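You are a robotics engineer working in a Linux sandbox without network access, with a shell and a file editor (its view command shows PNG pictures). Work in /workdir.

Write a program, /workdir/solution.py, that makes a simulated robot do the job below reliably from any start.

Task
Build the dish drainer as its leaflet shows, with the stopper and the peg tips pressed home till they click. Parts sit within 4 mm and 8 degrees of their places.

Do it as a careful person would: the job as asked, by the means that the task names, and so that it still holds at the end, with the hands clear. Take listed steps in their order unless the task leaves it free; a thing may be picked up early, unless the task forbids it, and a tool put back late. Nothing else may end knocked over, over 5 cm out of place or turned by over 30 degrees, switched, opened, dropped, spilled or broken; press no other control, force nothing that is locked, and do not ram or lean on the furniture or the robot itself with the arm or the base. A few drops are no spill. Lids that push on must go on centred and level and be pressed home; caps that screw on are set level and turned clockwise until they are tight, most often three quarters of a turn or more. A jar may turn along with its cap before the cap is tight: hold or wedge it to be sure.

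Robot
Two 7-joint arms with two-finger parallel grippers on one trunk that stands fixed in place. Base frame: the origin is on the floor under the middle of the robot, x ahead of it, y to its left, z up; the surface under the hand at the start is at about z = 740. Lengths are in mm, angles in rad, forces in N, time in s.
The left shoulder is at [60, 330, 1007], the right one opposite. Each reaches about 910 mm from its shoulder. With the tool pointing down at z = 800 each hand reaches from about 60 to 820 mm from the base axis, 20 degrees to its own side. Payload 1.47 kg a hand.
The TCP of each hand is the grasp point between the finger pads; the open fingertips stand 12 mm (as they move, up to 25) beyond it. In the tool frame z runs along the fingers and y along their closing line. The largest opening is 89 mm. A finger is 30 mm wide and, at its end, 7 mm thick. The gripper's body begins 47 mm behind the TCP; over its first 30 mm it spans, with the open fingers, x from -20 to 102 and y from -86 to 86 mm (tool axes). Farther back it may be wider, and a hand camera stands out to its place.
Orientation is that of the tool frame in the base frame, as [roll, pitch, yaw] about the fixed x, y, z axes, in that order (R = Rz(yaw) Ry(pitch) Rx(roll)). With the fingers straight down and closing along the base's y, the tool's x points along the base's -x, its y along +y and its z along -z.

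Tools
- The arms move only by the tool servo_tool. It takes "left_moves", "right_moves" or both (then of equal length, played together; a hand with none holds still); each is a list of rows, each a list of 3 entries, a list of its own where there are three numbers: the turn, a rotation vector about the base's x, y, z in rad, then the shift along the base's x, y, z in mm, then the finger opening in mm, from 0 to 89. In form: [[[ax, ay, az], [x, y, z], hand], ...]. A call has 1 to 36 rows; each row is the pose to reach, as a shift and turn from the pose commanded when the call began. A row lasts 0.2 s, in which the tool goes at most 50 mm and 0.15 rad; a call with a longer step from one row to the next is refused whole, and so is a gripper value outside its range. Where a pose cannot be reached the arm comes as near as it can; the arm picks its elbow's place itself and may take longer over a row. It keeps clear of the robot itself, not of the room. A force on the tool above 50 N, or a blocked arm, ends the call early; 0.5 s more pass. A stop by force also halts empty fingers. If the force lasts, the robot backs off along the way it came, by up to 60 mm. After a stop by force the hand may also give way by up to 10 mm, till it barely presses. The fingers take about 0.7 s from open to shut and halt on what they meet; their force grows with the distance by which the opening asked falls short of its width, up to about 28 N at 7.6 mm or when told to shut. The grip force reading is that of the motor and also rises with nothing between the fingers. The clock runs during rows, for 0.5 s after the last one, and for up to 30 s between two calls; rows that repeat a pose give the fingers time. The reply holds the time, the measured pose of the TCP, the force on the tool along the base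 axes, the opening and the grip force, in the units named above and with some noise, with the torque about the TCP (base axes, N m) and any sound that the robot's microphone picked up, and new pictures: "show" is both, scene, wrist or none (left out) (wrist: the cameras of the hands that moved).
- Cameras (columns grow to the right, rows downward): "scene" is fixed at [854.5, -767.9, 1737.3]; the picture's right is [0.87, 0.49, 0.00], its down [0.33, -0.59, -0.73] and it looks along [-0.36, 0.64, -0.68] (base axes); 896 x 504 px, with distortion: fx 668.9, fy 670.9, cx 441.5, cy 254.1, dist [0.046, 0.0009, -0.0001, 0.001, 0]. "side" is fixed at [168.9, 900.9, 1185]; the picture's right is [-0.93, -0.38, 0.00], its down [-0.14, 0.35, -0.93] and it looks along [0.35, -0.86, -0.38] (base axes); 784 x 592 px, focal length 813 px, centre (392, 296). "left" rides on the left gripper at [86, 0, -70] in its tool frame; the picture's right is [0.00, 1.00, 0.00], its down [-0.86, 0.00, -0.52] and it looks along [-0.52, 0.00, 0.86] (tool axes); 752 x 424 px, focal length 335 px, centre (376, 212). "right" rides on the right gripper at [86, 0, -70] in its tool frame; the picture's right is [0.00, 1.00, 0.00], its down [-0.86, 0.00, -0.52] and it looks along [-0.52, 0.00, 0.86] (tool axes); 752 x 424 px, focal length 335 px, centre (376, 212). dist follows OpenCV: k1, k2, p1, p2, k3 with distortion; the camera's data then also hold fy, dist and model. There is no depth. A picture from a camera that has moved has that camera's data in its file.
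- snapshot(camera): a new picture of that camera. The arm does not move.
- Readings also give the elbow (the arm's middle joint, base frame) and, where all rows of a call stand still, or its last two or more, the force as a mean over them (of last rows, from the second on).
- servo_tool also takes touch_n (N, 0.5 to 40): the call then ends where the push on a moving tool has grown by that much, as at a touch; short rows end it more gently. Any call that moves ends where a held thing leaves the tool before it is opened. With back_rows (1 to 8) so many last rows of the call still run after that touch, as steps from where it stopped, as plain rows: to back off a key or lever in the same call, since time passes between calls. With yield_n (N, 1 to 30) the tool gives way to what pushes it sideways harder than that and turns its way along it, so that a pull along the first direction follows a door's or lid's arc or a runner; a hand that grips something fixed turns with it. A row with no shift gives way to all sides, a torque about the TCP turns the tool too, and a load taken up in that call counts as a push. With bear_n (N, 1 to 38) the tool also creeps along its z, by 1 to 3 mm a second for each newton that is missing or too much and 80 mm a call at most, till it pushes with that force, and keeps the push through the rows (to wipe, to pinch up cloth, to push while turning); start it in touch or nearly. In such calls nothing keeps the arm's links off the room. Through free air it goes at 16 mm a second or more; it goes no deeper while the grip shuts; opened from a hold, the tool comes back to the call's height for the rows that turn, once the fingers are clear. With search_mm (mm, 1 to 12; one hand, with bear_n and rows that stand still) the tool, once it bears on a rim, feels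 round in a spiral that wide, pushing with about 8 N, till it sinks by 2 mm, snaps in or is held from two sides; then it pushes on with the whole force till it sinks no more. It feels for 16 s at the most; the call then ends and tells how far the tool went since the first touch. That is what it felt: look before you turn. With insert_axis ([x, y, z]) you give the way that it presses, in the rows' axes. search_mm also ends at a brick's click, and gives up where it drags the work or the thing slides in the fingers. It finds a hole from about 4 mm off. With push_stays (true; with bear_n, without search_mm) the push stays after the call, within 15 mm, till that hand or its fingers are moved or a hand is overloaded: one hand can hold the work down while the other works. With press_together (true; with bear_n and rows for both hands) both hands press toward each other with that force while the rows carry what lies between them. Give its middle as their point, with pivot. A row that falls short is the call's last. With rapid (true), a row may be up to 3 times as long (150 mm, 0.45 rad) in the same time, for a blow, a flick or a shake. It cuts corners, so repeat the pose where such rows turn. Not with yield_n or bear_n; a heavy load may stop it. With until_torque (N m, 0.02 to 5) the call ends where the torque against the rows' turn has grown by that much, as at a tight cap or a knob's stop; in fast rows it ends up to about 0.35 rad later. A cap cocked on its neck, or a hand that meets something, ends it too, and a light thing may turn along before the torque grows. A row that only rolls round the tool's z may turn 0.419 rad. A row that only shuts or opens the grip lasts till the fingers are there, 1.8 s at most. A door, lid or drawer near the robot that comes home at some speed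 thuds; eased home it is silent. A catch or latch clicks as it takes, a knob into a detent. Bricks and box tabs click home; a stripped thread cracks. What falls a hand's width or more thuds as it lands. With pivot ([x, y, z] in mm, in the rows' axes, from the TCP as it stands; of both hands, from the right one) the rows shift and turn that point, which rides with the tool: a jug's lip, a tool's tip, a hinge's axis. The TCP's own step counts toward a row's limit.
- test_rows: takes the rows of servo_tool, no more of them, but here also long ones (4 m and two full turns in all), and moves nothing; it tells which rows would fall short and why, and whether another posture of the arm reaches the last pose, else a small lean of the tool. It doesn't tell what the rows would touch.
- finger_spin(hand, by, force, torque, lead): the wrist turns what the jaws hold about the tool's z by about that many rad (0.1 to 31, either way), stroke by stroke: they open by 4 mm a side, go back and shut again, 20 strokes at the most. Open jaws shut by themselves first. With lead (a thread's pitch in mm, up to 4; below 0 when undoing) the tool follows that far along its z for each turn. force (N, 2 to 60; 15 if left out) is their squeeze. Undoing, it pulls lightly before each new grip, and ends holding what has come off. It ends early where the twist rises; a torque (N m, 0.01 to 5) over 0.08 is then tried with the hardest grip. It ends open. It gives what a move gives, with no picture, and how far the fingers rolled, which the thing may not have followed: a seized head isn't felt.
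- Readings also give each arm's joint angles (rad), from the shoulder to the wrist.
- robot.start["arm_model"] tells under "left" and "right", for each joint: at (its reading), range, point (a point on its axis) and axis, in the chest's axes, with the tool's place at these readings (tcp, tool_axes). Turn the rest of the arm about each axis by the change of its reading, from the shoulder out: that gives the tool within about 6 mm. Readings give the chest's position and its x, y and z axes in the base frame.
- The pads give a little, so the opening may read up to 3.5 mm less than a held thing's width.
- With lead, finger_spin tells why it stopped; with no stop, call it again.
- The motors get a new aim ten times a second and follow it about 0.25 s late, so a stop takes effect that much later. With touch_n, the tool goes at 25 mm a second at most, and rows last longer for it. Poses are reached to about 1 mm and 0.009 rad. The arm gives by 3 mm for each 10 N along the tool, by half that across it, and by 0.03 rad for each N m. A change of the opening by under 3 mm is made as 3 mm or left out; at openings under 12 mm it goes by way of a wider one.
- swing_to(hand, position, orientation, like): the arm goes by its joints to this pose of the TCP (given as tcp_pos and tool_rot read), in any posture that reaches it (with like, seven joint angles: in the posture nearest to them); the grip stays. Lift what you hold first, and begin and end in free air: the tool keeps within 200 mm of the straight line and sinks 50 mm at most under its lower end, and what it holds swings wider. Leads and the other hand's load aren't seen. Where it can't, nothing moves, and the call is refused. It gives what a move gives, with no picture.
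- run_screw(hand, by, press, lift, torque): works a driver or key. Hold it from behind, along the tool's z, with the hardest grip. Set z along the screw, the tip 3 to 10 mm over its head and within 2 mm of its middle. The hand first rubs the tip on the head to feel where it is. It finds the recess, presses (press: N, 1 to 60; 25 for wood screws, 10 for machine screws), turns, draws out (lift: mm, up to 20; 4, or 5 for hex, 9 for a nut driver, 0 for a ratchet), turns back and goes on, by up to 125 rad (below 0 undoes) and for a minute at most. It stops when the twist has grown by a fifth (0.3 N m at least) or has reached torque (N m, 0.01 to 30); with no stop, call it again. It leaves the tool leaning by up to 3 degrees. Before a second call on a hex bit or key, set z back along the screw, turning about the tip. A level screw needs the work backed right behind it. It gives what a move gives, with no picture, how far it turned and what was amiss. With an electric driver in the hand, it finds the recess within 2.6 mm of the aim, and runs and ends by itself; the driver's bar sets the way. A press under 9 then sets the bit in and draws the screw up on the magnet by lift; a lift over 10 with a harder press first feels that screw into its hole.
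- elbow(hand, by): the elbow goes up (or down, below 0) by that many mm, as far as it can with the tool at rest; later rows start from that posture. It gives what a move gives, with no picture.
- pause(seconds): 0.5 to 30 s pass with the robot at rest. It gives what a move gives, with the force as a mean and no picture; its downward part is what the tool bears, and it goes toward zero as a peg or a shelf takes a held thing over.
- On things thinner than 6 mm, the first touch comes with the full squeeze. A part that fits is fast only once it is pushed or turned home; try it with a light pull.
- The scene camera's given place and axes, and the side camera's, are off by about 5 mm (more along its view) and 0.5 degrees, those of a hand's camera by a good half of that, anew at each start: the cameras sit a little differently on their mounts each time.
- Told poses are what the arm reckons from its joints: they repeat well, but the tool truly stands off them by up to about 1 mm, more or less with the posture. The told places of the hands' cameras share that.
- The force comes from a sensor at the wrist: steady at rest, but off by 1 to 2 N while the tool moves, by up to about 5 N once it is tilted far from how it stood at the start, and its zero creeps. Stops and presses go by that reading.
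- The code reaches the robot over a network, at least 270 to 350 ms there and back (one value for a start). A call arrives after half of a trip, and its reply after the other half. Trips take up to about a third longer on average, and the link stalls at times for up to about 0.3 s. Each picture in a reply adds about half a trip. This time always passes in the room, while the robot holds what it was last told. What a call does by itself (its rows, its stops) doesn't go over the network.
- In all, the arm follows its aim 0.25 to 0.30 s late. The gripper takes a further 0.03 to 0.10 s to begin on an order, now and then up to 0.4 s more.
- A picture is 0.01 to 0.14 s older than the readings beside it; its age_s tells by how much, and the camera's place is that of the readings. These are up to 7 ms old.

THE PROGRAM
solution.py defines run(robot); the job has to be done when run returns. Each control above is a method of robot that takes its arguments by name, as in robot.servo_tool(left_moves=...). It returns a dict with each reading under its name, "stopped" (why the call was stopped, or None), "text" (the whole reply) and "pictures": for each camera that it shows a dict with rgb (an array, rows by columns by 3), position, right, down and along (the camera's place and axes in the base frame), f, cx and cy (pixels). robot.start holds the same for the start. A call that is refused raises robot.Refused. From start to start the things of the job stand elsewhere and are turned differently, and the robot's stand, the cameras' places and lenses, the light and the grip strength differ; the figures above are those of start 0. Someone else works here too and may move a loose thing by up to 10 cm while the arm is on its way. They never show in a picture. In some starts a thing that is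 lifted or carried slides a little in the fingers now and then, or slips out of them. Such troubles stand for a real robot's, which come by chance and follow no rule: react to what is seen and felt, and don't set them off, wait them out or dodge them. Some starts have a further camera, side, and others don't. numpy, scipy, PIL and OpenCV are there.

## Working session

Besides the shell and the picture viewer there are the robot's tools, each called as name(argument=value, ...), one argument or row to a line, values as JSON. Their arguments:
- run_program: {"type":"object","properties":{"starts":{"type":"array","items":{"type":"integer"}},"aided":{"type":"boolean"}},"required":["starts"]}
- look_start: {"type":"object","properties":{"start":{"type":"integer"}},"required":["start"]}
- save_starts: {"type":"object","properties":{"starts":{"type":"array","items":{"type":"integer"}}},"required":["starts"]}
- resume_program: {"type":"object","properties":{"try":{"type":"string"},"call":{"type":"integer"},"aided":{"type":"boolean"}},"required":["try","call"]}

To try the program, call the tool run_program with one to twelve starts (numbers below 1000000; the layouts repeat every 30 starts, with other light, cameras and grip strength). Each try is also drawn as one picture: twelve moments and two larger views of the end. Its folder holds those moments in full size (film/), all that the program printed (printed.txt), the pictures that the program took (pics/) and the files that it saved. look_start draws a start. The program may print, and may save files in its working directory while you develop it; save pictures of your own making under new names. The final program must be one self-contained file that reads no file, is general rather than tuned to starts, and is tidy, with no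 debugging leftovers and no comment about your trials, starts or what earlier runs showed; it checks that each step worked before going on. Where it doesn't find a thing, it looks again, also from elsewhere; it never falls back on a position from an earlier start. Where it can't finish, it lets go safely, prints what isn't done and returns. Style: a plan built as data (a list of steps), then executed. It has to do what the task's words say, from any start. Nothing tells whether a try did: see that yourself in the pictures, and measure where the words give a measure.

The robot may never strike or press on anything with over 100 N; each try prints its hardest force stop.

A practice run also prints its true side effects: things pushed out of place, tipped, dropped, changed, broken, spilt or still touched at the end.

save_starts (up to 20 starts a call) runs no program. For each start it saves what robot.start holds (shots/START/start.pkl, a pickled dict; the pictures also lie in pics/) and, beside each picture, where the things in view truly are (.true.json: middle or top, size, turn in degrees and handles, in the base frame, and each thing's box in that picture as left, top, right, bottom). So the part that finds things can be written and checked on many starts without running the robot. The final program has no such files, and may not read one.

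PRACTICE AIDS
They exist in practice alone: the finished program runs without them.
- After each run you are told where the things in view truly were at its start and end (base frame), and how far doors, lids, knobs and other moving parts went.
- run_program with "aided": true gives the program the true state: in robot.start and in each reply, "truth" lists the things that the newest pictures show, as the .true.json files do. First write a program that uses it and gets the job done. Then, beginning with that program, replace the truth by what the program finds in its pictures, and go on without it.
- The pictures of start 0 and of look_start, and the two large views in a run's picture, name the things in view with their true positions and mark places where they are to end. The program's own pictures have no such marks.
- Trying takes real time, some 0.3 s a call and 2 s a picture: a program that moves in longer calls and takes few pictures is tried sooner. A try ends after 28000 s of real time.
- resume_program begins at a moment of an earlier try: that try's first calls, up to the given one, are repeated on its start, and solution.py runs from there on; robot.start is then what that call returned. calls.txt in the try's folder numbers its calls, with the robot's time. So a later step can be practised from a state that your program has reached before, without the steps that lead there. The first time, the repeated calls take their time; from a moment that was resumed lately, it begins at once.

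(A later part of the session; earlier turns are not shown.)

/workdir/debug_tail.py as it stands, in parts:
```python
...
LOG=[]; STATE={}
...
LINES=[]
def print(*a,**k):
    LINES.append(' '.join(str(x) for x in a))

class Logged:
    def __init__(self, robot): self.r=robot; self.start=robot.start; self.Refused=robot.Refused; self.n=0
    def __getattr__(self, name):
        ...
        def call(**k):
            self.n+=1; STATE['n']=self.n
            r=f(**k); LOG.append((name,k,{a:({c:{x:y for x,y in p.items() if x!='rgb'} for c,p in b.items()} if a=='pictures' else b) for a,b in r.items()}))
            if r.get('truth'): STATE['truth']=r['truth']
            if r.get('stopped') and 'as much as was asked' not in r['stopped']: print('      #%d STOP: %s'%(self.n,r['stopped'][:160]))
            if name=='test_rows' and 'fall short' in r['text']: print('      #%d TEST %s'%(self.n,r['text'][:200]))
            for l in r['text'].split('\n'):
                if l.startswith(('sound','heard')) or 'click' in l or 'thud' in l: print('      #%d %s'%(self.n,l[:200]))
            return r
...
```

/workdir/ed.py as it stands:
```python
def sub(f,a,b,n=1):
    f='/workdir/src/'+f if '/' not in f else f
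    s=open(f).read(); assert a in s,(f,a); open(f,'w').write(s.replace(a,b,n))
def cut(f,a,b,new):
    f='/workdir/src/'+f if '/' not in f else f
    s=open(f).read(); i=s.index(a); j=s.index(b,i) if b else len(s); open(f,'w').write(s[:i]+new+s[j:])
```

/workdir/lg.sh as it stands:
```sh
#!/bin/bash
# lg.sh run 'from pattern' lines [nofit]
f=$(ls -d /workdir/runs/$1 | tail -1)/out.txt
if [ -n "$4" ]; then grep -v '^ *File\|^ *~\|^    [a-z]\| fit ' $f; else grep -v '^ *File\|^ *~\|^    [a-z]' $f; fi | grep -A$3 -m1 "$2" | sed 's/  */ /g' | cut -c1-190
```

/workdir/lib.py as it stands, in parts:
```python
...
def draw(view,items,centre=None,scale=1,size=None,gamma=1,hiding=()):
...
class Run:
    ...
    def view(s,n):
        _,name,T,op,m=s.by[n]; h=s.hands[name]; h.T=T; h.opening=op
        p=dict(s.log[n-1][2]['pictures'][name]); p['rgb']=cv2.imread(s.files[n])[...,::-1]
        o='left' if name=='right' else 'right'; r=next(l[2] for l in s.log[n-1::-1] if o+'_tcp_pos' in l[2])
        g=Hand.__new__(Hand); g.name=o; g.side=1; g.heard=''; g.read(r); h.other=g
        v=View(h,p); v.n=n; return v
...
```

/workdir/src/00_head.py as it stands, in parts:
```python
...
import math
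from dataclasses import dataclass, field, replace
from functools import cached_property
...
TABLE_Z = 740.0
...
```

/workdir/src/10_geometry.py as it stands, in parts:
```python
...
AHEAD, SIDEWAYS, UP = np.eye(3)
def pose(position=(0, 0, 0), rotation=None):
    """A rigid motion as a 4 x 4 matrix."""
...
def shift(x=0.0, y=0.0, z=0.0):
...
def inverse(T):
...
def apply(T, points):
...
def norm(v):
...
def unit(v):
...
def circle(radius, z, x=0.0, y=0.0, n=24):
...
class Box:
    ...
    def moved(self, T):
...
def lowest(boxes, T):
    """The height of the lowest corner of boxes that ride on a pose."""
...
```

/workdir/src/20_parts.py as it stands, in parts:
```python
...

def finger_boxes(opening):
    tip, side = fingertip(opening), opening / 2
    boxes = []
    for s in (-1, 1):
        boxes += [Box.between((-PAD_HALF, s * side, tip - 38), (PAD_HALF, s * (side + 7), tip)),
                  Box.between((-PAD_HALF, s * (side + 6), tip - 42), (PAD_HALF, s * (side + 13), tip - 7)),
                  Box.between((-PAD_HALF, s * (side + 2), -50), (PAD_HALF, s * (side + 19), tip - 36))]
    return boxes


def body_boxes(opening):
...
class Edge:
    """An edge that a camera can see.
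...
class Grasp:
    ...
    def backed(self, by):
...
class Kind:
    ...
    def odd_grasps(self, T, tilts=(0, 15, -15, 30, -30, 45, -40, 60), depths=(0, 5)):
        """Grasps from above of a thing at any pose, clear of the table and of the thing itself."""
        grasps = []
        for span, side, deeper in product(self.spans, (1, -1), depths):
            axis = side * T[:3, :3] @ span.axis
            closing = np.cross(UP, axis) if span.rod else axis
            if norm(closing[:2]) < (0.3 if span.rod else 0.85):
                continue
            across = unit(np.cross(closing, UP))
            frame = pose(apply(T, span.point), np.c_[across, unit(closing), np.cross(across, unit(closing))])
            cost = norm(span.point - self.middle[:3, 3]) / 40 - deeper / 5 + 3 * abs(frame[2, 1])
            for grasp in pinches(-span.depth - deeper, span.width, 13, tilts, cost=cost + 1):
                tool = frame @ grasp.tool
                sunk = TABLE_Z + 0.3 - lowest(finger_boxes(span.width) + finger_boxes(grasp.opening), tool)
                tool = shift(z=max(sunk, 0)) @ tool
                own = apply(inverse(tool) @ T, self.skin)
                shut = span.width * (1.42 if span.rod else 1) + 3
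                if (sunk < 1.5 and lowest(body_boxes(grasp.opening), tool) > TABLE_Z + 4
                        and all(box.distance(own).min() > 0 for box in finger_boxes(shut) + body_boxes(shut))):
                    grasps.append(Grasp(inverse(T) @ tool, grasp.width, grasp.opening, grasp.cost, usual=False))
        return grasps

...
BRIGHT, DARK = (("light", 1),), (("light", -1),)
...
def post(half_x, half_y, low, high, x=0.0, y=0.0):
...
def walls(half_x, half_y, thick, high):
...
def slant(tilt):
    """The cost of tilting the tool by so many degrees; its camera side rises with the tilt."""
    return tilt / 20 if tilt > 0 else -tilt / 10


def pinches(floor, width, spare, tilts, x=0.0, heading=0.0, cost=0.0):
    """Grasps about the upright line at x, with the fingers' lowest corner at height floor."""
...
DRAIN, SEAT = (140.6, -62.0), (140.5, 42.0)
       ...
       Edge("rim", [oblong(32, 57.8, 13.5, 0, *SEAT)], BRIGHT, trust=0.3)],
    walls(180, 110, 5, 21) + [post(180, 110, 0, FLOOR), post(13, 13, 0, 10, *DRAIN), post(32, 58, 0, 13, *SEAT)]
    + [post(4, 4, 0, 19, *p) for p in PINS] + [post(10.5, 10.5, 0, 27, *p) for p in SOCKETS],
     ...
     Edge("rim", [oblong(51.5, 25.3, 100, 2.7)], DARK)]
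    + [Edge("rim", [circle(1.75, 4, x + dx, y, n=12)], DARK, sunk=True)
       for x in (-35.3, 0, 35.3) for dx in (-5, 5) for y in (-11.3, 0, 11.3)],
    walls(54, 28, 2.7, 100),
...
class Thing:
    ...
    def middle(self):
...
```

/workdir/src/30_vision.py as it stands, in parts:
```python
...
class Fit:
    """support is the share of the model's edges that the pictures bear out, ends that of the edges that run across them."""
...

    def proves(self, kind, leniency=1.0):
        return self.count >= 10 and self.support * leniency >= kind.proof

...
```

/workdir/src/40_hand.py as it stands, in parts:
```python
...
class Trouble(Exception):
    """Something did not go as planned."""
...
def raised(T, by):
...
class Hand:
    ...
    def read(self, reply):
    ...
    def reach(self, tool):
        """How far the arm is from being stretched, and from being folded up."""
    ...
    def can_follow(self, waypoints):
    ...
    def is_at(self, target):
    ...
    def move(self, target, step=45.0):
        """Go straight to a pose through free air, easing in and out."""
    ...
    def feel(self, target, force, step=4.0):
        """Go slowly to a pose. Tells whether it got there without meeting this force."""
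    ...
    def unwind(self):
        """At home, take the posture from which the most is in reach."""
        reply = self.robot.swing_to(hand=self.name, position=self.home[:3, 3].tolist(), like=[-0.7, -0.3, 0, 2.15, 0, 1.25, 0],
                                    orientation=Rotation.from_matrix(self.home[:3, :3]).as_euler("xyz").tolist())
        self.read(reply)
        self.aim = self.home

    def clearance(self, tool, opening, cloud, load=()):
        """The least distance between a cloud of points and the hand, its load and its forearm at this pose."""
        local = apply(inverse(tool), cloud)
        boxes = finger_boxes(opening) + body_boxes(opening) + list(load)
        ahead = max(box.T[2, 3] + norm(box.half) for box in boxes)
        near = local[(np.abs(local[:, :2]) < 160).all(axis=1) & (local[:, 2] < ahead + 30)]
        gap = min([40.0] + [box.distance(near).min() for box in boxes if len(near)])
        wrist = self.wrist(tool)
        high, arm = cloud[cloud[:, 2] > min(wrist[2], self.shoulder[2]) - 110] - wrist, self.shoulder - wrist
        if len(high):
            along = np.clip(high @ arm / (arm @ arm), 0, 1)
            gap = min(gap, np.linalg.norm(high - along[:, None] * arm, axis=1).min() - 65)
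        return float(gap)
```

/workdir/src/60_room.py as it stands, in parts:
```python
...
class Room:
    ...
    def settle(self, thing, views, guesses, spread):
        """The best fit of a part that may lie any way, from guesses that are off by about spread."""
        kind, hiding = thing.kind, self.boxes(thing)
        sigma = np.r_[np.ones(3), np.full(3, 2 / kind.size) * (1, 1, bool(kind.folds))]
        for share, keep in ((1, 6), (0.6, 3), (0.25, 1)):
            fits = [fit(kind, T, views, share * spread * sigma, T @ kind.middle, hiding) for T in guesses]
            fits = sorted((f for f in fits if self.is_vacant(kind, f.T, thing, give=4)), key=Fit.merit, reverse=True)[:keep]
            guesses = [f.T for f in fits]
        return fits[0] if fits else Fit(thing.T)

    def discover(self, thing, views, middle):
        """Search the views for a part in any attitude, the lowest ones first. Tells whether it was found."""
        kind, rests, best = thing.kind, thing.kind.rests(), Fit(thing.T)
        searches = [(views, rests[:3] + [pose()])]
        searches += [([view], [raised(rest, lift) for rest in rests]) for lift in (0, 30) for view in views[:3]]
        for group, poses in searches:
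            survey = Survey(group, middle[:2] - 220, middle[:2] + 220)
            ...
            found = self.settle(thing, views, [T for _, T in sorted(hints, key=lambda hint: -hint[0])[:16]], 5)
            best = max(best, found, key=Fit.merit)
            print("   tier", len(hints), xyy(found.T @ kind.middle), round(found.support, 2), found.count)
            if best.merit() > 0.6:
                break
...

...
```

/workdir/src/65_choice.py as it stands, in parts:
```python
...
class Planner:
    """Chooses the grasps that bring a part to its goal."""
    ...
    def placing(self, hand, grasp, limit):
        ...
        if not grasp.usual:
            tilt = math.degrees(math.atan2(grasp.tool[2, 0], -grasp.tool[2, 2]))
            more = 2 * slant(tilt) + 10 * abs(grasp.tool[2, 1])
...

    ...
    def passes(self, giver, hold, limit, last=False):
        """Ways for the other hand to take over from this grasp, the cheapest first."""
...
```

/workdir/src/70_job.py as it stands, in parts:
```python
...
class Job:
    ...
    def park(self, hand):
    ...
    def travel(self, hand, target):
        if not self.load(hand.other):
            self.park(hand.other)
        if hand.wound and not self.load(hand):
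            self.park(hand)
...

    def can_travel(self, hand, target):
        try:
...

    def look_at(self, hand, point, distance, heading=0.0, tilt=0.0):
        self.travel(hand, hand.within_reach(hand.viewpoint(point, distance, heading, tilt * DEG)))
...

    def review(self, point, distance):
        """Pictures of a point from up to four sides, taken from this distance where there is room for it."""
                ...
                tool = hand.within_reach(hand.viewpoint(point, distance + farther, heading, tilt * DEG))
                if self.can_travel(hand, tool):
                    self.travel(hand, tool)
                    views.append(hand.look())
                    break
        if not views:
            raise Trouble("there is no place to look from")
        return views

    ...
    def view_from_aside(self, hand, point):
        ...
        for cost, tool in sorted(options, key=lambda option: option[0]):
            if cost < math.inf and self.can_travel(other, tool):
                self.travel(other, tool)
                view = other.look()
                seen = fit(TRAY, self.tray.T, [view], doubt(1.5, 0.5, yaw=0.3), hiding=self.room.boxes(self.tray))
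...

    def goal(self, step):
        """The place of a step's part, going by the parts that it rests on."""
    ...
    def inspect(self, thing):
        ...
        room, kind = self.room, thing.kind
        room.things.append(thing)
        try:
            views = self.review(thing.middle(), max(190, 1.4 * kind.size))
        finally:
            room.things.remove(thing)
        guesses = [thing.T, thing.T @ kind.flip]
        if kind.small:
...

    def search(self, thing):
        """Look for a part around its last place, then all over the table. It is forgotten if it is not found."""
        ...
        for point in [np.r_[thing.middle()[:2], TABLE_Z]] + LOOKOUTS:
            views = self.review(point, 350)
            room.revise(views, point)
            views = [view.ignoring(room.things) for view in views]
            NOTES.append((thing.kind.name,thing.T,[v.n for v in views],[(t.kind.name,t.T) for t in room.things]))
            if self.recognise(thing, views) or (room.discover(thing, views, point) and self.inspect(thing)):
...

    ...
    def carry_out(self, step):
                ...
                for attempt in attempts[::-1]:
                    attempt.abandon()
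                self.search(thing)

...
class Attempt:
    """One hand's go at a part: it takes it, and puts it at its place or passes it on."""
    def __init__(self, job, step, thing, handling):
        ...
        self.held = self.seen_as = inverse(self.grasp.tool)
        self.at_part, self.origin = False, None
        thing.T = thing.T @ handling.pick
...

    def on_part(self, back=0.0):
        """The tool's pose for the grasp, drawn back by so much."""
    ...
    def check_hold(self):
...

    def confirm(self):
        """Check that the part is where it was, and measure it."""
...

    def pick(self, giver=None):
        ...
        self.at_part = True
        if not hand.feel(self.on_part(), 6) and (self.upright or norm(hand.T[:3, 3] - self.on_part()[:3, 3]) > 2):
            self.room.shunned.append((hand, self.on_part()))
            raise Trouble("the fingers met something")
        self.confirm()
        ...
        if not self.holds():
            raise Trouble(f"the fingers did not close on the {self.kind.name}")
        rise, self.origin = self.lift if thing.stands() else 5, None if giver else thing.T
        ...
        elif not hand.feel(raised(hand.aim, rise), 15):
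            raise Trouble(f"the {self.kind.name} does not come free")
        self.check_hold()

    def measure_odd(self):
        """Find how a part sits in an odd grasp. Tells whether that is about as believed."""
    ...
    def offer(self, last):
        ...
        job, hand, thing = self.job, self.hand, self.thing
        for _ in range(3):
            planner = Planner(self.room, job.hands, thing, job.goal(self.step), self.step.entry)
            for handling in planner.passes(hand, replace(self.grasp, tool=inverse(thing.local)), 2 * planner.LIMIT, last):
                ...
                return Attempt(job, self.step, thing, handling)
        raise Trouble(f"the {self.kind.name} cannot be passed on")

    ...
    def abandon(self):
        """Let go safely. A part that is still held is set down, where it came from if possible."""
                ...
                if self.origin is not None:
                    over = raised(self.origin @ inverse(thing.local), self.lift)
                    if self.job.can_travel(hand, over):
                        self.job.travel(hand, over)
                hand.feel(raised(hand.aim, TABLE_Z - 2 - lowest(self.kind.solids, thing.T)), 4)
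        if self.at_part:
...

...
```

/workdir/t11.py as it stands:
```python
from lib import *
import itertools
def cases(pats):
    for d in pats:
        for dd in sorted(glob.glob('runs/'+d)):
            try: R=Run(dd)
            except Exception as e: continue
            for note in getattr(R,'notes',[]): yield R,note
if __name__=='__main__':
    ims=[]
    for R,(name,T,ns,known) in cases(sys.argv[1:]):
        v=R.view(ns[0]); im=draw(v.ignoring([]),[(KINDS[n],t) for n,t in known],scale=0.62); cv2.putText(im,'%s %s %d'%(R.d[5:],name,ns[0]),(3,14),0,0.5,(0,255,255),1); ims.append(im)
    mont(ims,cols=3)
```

View /workdir/view/m.png

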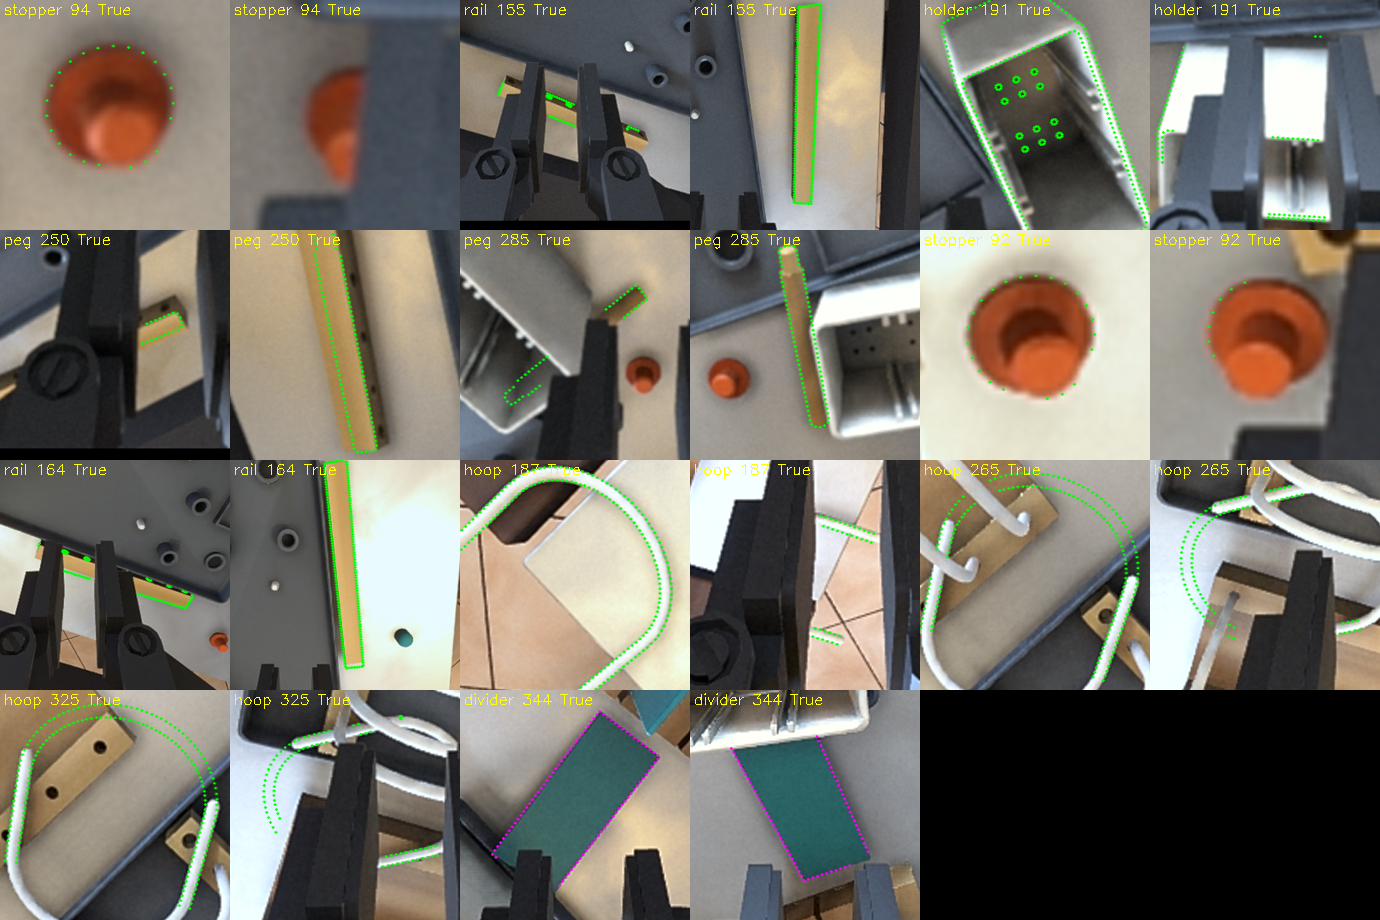

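```bash
cd /workdir; cat > /tmp/e.py <<'EOF'
from ed import *
sub('/workdir/lib.py',"p=dict(s.log[n-1][2]['pictures'][name])","p=dict(next(l[2]['pictures'][name] for l in s.log[n-1::-1] if name in l[2].get('pictures',{})))")
sub('/workdir/debug_tail.py',"            r=f(**k); LOG.append(","""            try: r=f(**k)
            except self.Refused as e:
                LOG.append(('test_rows',k,{})); print('      #%d STOP REFUSED %s %s'%(self.n,name,e)); raise
            LOG.append(""")
EOF
python3 /tmp/e.py; python3 t14.py 022_start22:3 022_start3:29 022_start22:31; python3 - <<'EOF'
from t11 import *
R=Run('022_start22'); ims=[cv2.imread('view/m.png')]
name,T,ns,known=R.notes[31]
a=[draw(R.view(n),[],(600,-23,755),4,(290,260)) for n in ns]
m=cv2.imread('view/m.png'); m[520:]=np.hstack(a); cv2.imwrite('view/m.png',m)
EOF
./lg.sh 022_start22 'INJECT drop 36' 14 nofit
```

```text
 INJECT drop 36 44
 TROUBLE dropped
 tier 10 [789.1 45.7 750.5 0.1 5.3] 0.03 67
 tier 26 [700.4 58.3 751.9 156.7 75.8] 0.02 41
 tier 27 [653.9 30.7 751.1 0. 2.9] 0.04 32
 tier 27 [713.6 125.3 750.5 -0. 0.8] 0.01 33
 tier 26 [601. 13.6 895.8 8.8 0.1] 0.0 0
 tier 26 [601. 13.6 895.8 8.8 0.1] 0.0 0
 tier 27 [601. 13.6 895.8 8.8 0.1] 0.0 0
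 tier 8 [653.9 30.7 751.1 0. 2.9] 0.0 0
 tier 25 [653.9 30.7 751.1 0. 2.9] 0.0 0
 tier 20 [357.5 124.9 751.7 -43.1 145. ] 0.14 132
 tier 25 [600.7 -22.1 754.4 0. 2.5] 0.98 34
 inspected [600.2 -22. 755.6 -0. 0. ] 0.0 0 flat 0.91 [600.3 -22.2 743.9 0. 2.5]
 tier 3 [ 499.6 -512.5 754.7 105.8 99.1] 0.29 77
```

View /workdir/view/m.png

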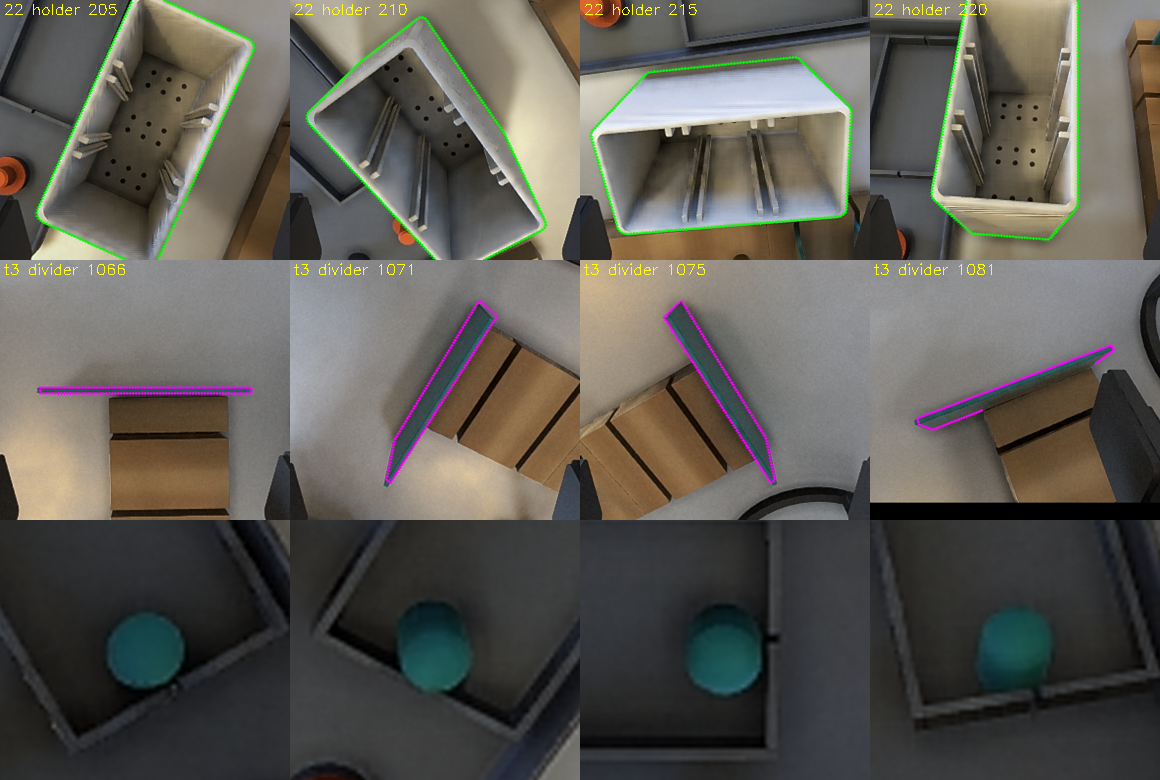

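```bash
cd /workdir; grep -B7 "TROUBLE the divider is not where" runs/022_start3/out.txt | cut -c1-170 | tail -8; grep -B4 -m1 "TROUBLE the holder is not where" runs/022_start22/out.txt | cut -c1-170;  grep -B3 "TROUBLE the divider cannot" runs/022_start3/out.txt | cut -c1-250 | tail -4; grep audit runs/022_start*/out.txt | grep -v ' fit ' | cut -c9-120 | tail -12; grep -B3 -A3 'no way there' runs/022_start3/out.txt | cut -c1-150
cat > /tmp/e.py <<'EOF'
from ed import *
sub('20_parts.py','post(13, 13, 0, 10, *DRAIN), post(32, 58, 0, 13, *SEAT)]','post(13, 13, 0, 10, *DRAIN)] + [wall.moved(shift(*SEAT)) for wall in walls(32, 58, 3.4, 13)]')
sub('20_parts.py','''    + [Edge("rim", [circle(1.75, 4, x + dx, y, n=12)], DARK, sunk=True)
       for x in (-35.3, 0, 35.3) for dx in (-5, 5) for y in (-11.3, 0, 11.3)],''','''    + [Edge("rim", [circle(1.75, 2 + 2 * s, x + dx, y, n=12)[::s]], DARK, sunk=s > 0, facing=(0, 0, s))
       for x in (-35.3, 0, 35.3) for dx in (-5, 5) for y in (-11.3, 0, 11.3) for s in (1, -1)],''')
sub('30_vision.py','''    def proves(self''','''    def gain(self):
        """A measure that favours the pose which explains the most."""
        return self.count * (self.support - 0.35)

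    def proves(self''')
sub('60_room.py','thing, give=4)), key=Fit.merit, reverse=True)','thing, give=4)), key=Fit.gain, reverse=True)')
sub('60_room.py','best = max(best, found, key=Fit.merit)','best = max(best, found, key=Fit.gain)')
cut('20_parts.py','            across = unit(np.cross(closing, UP))','                sunk = TABLE_Z','''            closing = unit(closing)
            faces = [np.cross(closing, axis)] if span.rod else [face for face in T[:3, :3].T if abs(face @ closing) < 0.5]
            top = max(faces + [-face for face in faces], key=lambda face: face[2])
            frame = pose(apply(T, span.point), np.c_[np.cross(closing, top), closing, top])
            cost = 1 + norm(span.point - self.middle[:3, 3]) / 40 - deeper / 5 + 3 * abs(closing[2])
            for grasp in pinches(-span.depth - deeper, span.width, 13, tilts, cost=cost):
                tool = frame @ grasp.tool
''')
sub('20_parts.py','''                if (sunk < 1.5 and lowest(body_boxes(grasp.opening), tool) > TABLE_Z + 4
''','''                if (sunk < 1.5 and -50 < tilt_of(tool) < 75 and lowest(body_boxes(grasp.opening), tool) > TABLE_Z + 4
''')
sub('20_parts.py','grasp.width, grasp.opening, grasp.cost, usual=False))','grasp.width, grasp.opening, grasp.cost + slant(tilt_of(tool)) / 3, usual=False))')
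sub('20_parts.py','def finger_boxes(','''def tilt_of(tool):
    """By how many degrees the fingers are tilted from straight down; the camera side rises with the tilt."""
    return math.degrees(math.atan2(tool[2, 0], -tool[2, 2]))


def finger_boxes(''')
sub('20_parts.py','"""The cost of tilting the tool by so many degrees; its camera side rises with the tilt."""','"""The cost of a tilt of the tool."""')
sub('65_choice.py','tilt = math.degrees(math.atan2(grasp.tool[2, 0], -grasp.tool[2, 2]))','tilt = tilt_of(grasp.tool)')
# hand
cut('40_hand.py','        reply = self.robot.swing_to(','    def clearance','''        with suppress(self.robot.Refused):
            self.read(self.robot.swing_to(
                hand=self.name, position=self.home[:3, 3].tolist(), like=[-0.7, -0.3, 0, 2.15, 0, 1.25, 0],
                orientation=Rotation.from_matrix(self.home[:3, :3]).as_euler("xyz").tolist()))
        self.aim = self.home

''')
sub('00_head.py','from dataclasses','from contextlib import suppress\nfrom dataclasses')
cut('70_job.py','    def can_travel(','    def look_at(','''    def try_travel(self, hand, target, margin=15):
        """Go to a pose if that is in reach and clear by this margin. Tells whether the hand is there."""
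        load = self.load(hand)
        cloud = self.room.cloud(load)
        if min(hand.reach(target)) < 0 or hand.clearance(target, max(hand.opening, hand.asked), cloud) < margin:
            return False
        with suppress(Trouble):
            for _ in range(2):
                way = self.way(hand, target)
                if not way or hand.can_follow(way):
                    for waypoint in way:
                        hand.move(waypoint)
                    return True
                if hand.is_at(hand.home):
                    break
                self.park(hand)
        return False

''')
sub('70_job.py','''                if self.can_travel(hand, tool):
                    self.travel(hand, tool)
                    views.append''','''                if self.try_travel(hand, tool, 25):
                    views.append''')
sub('70_job.py','''            if cost < math.inf and self.can_travel(other, tool):
                self.travel(other, tool)
''','''            if cost < math.inf and self.try_travel(other, tool):
''')
cut('70_job.py','''        for _ in range(3):
            planner = Planner(''','''        raise Trouble(f"the {self.kind.name} cannot be passed on")''','''        job.park(hand.other)
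        for _ in range(2):
            planner = Planner(self.room, job.hands, thing, job.goal(self.step), self.step.entry)
            for handling in planner.passes(hand, replace(self.grasp, tool=inverse(thing.local)), 2 * planner.LIMIT, last)[:5]:
                arrived = job.try_travel(hand, handling.meeting)
                self.check_hold()
                if arrived and not self.measure_odd():
                    break
                if arrived and hand.other.can_follow([thing.T @ handling.pick @ handling.grasp.backed(by) for by in (60, 0)]):
                    return Attempt(job, self.step, thing, handling)
                self.room.shunned.append((hand, handling.meeting))
        self.room.shunned.append((hand, self.taken_at))
''')
sub('70_job.py','''        if not hand.feel(self.on_part(), 6) and (self.upright or norm(hand.T[:3, 3] - self.on_part()[:3, 3]) > 2):
            self.room.shunned.append((hand, self.on_part()))
            raise Trouble("the fingers met something")''','''        self.taken_at = self.on_part()
        if not hand.feel(self.on_part(), 6) and (self.upright or norm(hand.T[:3, 3] - self.on_part()[:3, 3]) > 2):
            raise self.bad_grasp("the fingers met something")''')
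sub('70_job.py','raise Trouble(f"the fingers did not close on','raise self.bad_grasp(f"the fingers did not close on')
sub('70_job.py','raise Trouble(f"the {self.kind.name} does not come free")','raise self.bad_grasp(f"the {self.kind.name} does not come free")')
sub('70_job.py','''        self.room.shunned.append((hand, self.taken_at))
        raise Trouble(f"the {self.kind.name} cannot be passed on")''','''        raise self.bad_grasp(f"the {self.kind.name} cannot be passed on")''')
sub('70_job.py','''    def confirm(self):''','''    def bad_grasp(self, words):
        """The trouble to raise where another grasp should be tried."""
        self.room.shunned.append((self.hand, self.taken_at))
        return Trouble(words)

    def confirm(self):''')
sub('70_job.py','self.at_part, self.origin = False, None','self.at_part, self.taken_at, self.origin = False, None, None')
sub('70_job.py','''                    over = raised(self.origin @ inverse(thing.local), self.lift)
                    if self.job.can_travel(hand, over):
                        self.job.travel(hand, over)
''','''                    self.job.try_travel(hand, raised(self.origin @ inverse(thing.local), self.lift), 0)
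''')
sub('70_job.py','''                    attempt.abandon()
                self.search(thing)''','''                    with suppress(Trouble):
                        attempt.abandon()
                self.search(thing)''')
sub('70_job.py','''        if not views:
            raise Trouble("there is no place to look from")
        return views''','''        return views''')
sub('70_job.py','''            views = self.review(point, 350)
            room.revise''','''            views = self.review(point, 350)
            if not views:
                continue
            room.revise''')
sub('70_job.py','''        room.things.append(thing)
        try:
            views = self.review(thing.middle(), max(190, 1.4 * kind.size))
        finally:
            room.things.remove(thing)
''','''        room.things.append(thing)
        views = self.review(thing.middle(), max(190, 1.4 * kind.size))
        room.things.remove(thing)
        if not views:
            return False
''')
sub('70_job.py','''        self.park(hand.other)
        hand.asked = 89.0''','''        with suppress(Trouble):
            self.park(hand.other)
        hand.asked = 89.0''')
sub('/workdir/debug_tail.py',"""    LINES.append(' '.join(str(x) for x in a))""","""    LINES.append(' '.join(str(x) for x in a))
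    if 'TROUBLE' in LINES[-1] and LINES[-1]!='  TROUBLE dropped' or 'LOST' in LINES[-1]:
        STATE['bad']=STATE.get('bad',0)+1
        if STATE['bad']>STATE.get('most',9): raise RuntimeError('too many troubles')""")
EOF
python3 /tmp/e.py; echo "STATE['most']=3" >> exp5.py; sed -i 's/for _ in range(2):\n            for step/XX/' src/70_job.py; ./build.sh dbg exp5.py; python3 t13.py 140,1043 022_start3
```

```text
   tier 36 [ 464.5 -283.4  796.2  -49.4   41.4] 0.11 280
   tier 62 [ 538.9 -307.7  763.  -120.    89.6] 0.8 304
   inspected [ 538.9 -308.4  762.5  -45.4   90. ] 0.79 585 flat 0.79 [ 541.7 -364.2  762.6  113.8   90.1]
  FOUND divider [ 538.9 -308.4  762.5  -45.4   90. ] None
  pick right ODD [-29.5   0.   16.  180.   90. ] 8.4 93 pass
    #1254 fit divider   [ 536.9 -252.3  762.5  -39.4   90. ] d=[ 0.   0.7 -0.1] [-0.1 -0.   0. ] sup 0.76 e 0.00 n 133 confirm<pick
    #1257 fit divider   [ 537.1 -255.4  762.5  -48.1   90. ] d=[-0.   0.1  3.1] [-0. -0. -0.] sup 0.64 e 0.38 n 144 confirm<pick
  TROUBLE the divider is not where it was
    #540 fit holder    [ 441.    49.4  987.2 -107.6   89.6] d=[ 0. -0.  0.] [-0.  0. -0.] sup 0.77 e 0.64 n 151 settle<measure_odd<offer
  odd [-0.3  0.1  0.4 -0.2 -0.3 -0. ] 0.82 164
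  pick right usual [  0.    0.   91.6   0.  180. ] 7.0 -90 
    #544 fit holder    [441.3  49.3 987.8  63.9  90.8] d=[0.6 0.8 0.1] [-0.5  1.   0.4] sup 0.33 e 0.31 n 540 confirm<pick
  TROUBLE the holder is not where it was
      #1187 TEST right hand would fall short: row 3, 4 (row 3: the arm would meet the other arm; short by 24.0 mm and 0.07 rad; no clear posture reaches the last pose from here)
      #1189 TEST right hand would fall short: row 5 (row 5: the arm would meet the other arm; short by 96.0 mm and 0.454 rad; another posture of the arm reaches the last pose)
      #1191 TEST right hand would fall short: row 4 (row 4: the arm would meet the other arm; short by 55.0 mm and 0.14 rad; no clear posture reaches the last pose from here)
  TROUBLE the divider cannot be passed on
_start22/out.txt:  audit stopper i 0.96 84 [ 0.  -0.1  0.4  0.1  0.1 -0. ]
_start22/out.txt:  audit peg 1 in  0.94 100 [ 0.1 -0.3 -0.1  0.   0.1  0. ]
_start22/out.txt:  audit peg 2 in  0.95 152 [ 0.3  0.1 -0.2 -0.1  0.1 -0. ]
_start22/out.txt:  audit tip 1 on  0.93 129 [-0.1  0.2  1.3  0.5 -0.2 -0. ]
_start3/out.txt:  audit cutlery h 0.69 886 [-0.8  0.6  0.8 -0.5  0.3  0.8]
_start3/out.txt:  audit peg 1 in  0.95 99 [ 0.2 -0.3 -0.1  0.2 -0.  -0. ]
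_start3/out.txt:  audit tip 1 on  0.88 134 [-0.2  0.2  0.9  0.2 -0.4  0. ]
_start3/out.txt:  audit cutlery h 0.76 871 [-0.8  1.   0.5 -0.3  0.2  0.7]
_start3/out.txt:  audit peg 1 in  0.96 99 [ 0.1 -0.4 -0.1  0.1 -0.1 -0. ]
_start3/out.txt:  audit tip 1 on  0.87 135 [ 0.1  0.3  0.9  0.2 -0.5 -0. ]
_start3/out.txt:  audit divider 1 0.63 216 [-0.4 -0.3 -0.7 -0.4 -0.1  0. ]
_start3/out.txt:  audit divider 2 0.67 172 [-0.5  1.1 -0.9  0.8 -0.3  0.3]
    #785 fit peg       [ 381.6 -338.3  745.2    2.7    0.4] d=[-0.1 -0.1  0.1] [ 0.1 -0.1 -0. ] sup 0.87 e 0.87 n 53 confirm<pick
  gripped 12.0 [-1.7 -0.1 -0.4]
      #788 TEST right hand would fall short: row 3, 4, 5 (row 3: joint 6, 7 at its end (1 is at the shoulder); short by 39.0 mm and 0.14 rad; another 
  TROUBLE it found no way there; nothing moved
  FOUND peg [ 380.9 -338.3  802.3    2.7    0.2] peg block
  pick right usual [  2.    0.   97.5   0.  168. ] 1.5 3 
    #830 fit peg block [ 426.1 -336.4  741.2    2.7    0. ] d=[ 0.1 -0.1 -0. ] [-0.  0. -0.] sup 0.94 e 0.93 n 154 confirm<pick
1927 solution.py
   tier 9 [587.2  53.7 761.4 112.7  77.7] 0.84 336
022_start3 140 divider True [587.2  53.7 761.4 112.7  77.7] 2.6 s
      tilt 12 | left odd [ -0.   21.8  56.  172.9  90. ] cost 7.6 pass | right usual [  0.    0.  114.5   0.  180. ] cost 4.6 put 5.5
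   tier 3 [ 539.7 -296.2  794.6   92.1    6.1] 0.48 263
   tier 51 [ 542.5 -316.3  770.7  -14.8   90.7] 0.68 363
022_start3 1043 divider True [ 542.5 -316.3  770.7  -14.8   90.7] 17.7 s
      tilt 0 | right odd [ -29.5    0.    96.  -108.3   90. ] cost 8.8 pass | left usual [  0.    0.   -2.5 180.    0. ] cost 6.0 put 3.2
```

```bash
cd /workdir && ls && wc -l src/* && cat build.sh && cat debug_tail.py && cat exp5.py
```

```text
ba.py
build.sh
cal1.py
cal2.py
cal3.py
calls.py
data
debug_tail.py
dev.py
ed.py
exp1.py
exp2.py
exp3.py
exp4.py
exp5.py
g1.py
geo.py
jl.py
l1.py
lg.sh
lib.py
mont.py
pics
runs
shots
sm.sh
solution.py
src
start0
t1.py
t10.py
t11.py
t12.py
t13.py
t14.py
t2.py
t3.py
t4.py
t5.py
t6.py
t7.py
t8.py
t9.py
tune.py
v1.py
view
   23 src/00_head.py
  138 src/10_geometry.py
  349 src/20_parts.py
  309 src/30_vision.py
  187 src/40_hand.py
   28 src/50_plan.py
  155 src/60_room.py
  139 src/65_choice.py
  501 src/70_job.py
 1829 total
#!/bin/bash
cd /workdir; cat src/[0-8]*.py > solution.py
if [ "$1" != final ]; then cat debug_tail.py >> solution.py; fi
if [ -n "$2" ]; then cat $2 >> solution.py; fi
python3 -c "import solution" && wc -l solution.py


# ---- debugging tail
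import pickle, time, traceback, sys
np.set_printoptions(suppress=True, precision=2, linewidth=200)
def xyy(T): return np.r_[T[:3,3],np.degrees(yaw_of(T)),np.degrees(lean_of(T))].round(1)
LOG=[]; STATE={}
import builtins
LINES=[]
def print(*a,**k):
    LINES.append(' '.join(str(x) for x in a))
    if 'TROUBLE' in LINES[-1] and LINES[-1]!='  TROUBLE dropped' or 'LOST' in LINES[-1]:
        STATE['bad']=STATE.get('bad',0)+1
        if STATE['bad']>STATE.get('most',9): raise RuntimeError('too many troubles')

class Logged:
    def __init__(self, robot): self.r=robot; self.start=robot.start; self.Refused=robot.Refused; self.n=0
    def __getattr__(self, name):
        f=getattr(self.r,name)
        def call(**k):
            self.n+=1; STATE['n']=self.n
            try: r=f(**k)
            except self.Refused as e:
                LOG.append(('test_rows',k,{})); print('      #%d STOP REFUSED %s %s'%(self.n,name,e)); raise
            LOG.append((name,k,{a:({c:{x:y for x,y in p.items() if x!='rgb'} for c,p in b.items()} if a=='pictures' else b) for a,b in r.items()}))
            if r.get('truth'): STATE['truth']=r['truth']
            if r.get('stopped') and 'as much as was asked' not in r['stopped']: print('      #%d STOP: %s'%(self.n,r['stopped'][:160]))
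            if name=='test_rows' and 'fall short' in r['text']: print('      #%d TEST %s'%(self.n,r['text'][:200]))
            for l in r['text'].split('\n'):
                if l.startswith(('sound','heard')) or 'click' in l or 'thud' in l: print('      #%d %s'%(self.n,l[:200]))
            return r
        return call
_fit=fit
def fit(kind,T,views,sigma,frame=None,hiding=(),mount_sigma=None):
    f=_fit(kind,T,views,sigma,frame,hiding,mount_sigma)
    if len(views)<4 or mount_sigma is not None:
        d=untwist(inverse(T)@f.T)
        who=[sys._getframe(k).f_code.co_name for k in (1,2,3)]; who='<'.join(w for w in who if w!='refresh')
        print('    #%d fit %-9s %s d=%s %s sup %.2f e %.2f n %d %s'%(STATE['n'],kind.name,xyy(f.T),d[:3].round(1),np.degrees(d[3:]).round(1),f.support,f.ends,f.count,who))
        FITS.append((STATE['n'],kind.name,T,f.T,f.support,f.count,np.array(sigma),frame,[(b.T,b.half) for b in hiding],[(v.n,v.hand.name,v.tool,v.opening,v.hand.mount) for v in views],who))
    return f
FITS=[]; NOTES=[]
_vi=View.__init__
def _view_init(self,hand,picture):
    _vi(self,hand,picture); self.n=STATE['n']; self.opening=hand.opening; VIEWS.append((self.n,hand.name,hand.T,hand.opening,hand.mount))
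View.__init__=_view_init
VIEWS=[]
_ji=Job.__init__
def _job_init(self,robot):
    _ji(self,robot); STATE['job']=self; STATE['mount0']=[h.mount for h in self.hands]
Job.__init__=_job_init
_sv=Job.survey
def _survey(self):
    try: _sv(self)
    finally:
        for t in self.room.things:
            if t.host is None: print('  found',t.kind.name,xyy(t.T))
        for h,m in zip(self.hands,STATE['mount0']): print('  mount',untwist(inverse(m)@h.mount)*(1,1,1,1e3,1e3,1e3))
        STATE['things']=[(t.kind.name,t.T) for t in self.room.things]; STATE['mounts']=[h.mount for h in self.hands]
Job.survey=_survey
_run=run
def run(robot):
    t=time.process_time()
    try: _run(Logged(robot))
    except Exception as e: STATE['end']=repr(e); print(traceback.format_exc())
    finally:
        print('cpu',round(time.process_time()-t,1),'calls',STATE.get('n'))
        open('out.txt','w').write('\n'.join(LINES)+'\n'); builtins.print(STATE.get('end') or '',*LINES[-1:],'undone',[s.words[:9] for s in PLAN if s not in STATE['job'].placed][:4],sum('TROUBLE' in l for l in LINES),'troubles')
        pickle.dump(dict(notes=NOTES,log=LOG,fits=FITS,views=VIEWS,things=STATE.get('things'),mounts=STATE.get('mounts'),start={k:v for k,v in robot.start.items() if k!='pictures'}),open('log.pkl','wb'))
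# drop parts on purpose
RND=np.random.default_rng(int(abs(hash(time.time()))%1e6))
_put=Attempt.put; DROPPED=[]
R_,H_,D_,P_,T_=RAIL_STEPS,HOOP_STEPS,DIVIDER_STEPS,PEG_STEPS,TIP_STEPS
SETS=[([*R_,*H_[:3]],[R_[0],R_[1],H_[0],H_[2]]),
      ([HOLDER_STEP,*D_,P_[0],T_[0]],[D_[0],D_[1],P_[0],T_[0]]),
      ([STOPPER_STEP,HOLDER_STEP,*P_[:2],*T_[:2]],[STOPPER_STEP,HOLDER_STEP,P_[1],T_[0],T_[1]])]
_sv2=Job.survey
def _survey2(self):
    _sv2(self); k=PICK(self); PLAN[:]=SETS[k][0]; STATE['drops']=SETS[k][1]
Job.survey=_survey2
def _dput(self):
    job=self.job
    if DROPPED.count(self.step)>=STATE['drops'].count(self.step): return _put(self)
    DROPPED.append(self.step); hand=self.hand
    way=job.way(hand,self.over_goal(self.step.entry+25))
    poses=sum(hand.poses(way,15),[]); k=int(RND.integers(0,max(1,len(poses)-4)))
    here=hand.aim; done=0
    for w,leg in zip(way,hand.poses(way,15)):
        if done+len(leg)>k: break
        hand.move(w); done+=len(leg)
    hand.move(poses[k]); rows=hand.rows((poses[k+1:]+poses[-1:]*4)[:4])
    for r in rows: r[2]=min(89.,self.grasp.width+25)
    hand.asked=rows[-1][2]
    hand.read(job.robot.servo_tool(**{hand.name+'_moves':rows})); hand.aim=hand.T
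    print('  INJECT drop',k,len(poses)); raise Trouble('dropped')
Attempt.put=_dput
PICK=lambda job:int(job.tray.T[0,3]/50+job.tray.T[1,3]/50+.5)%3
STATE['most']=3
```

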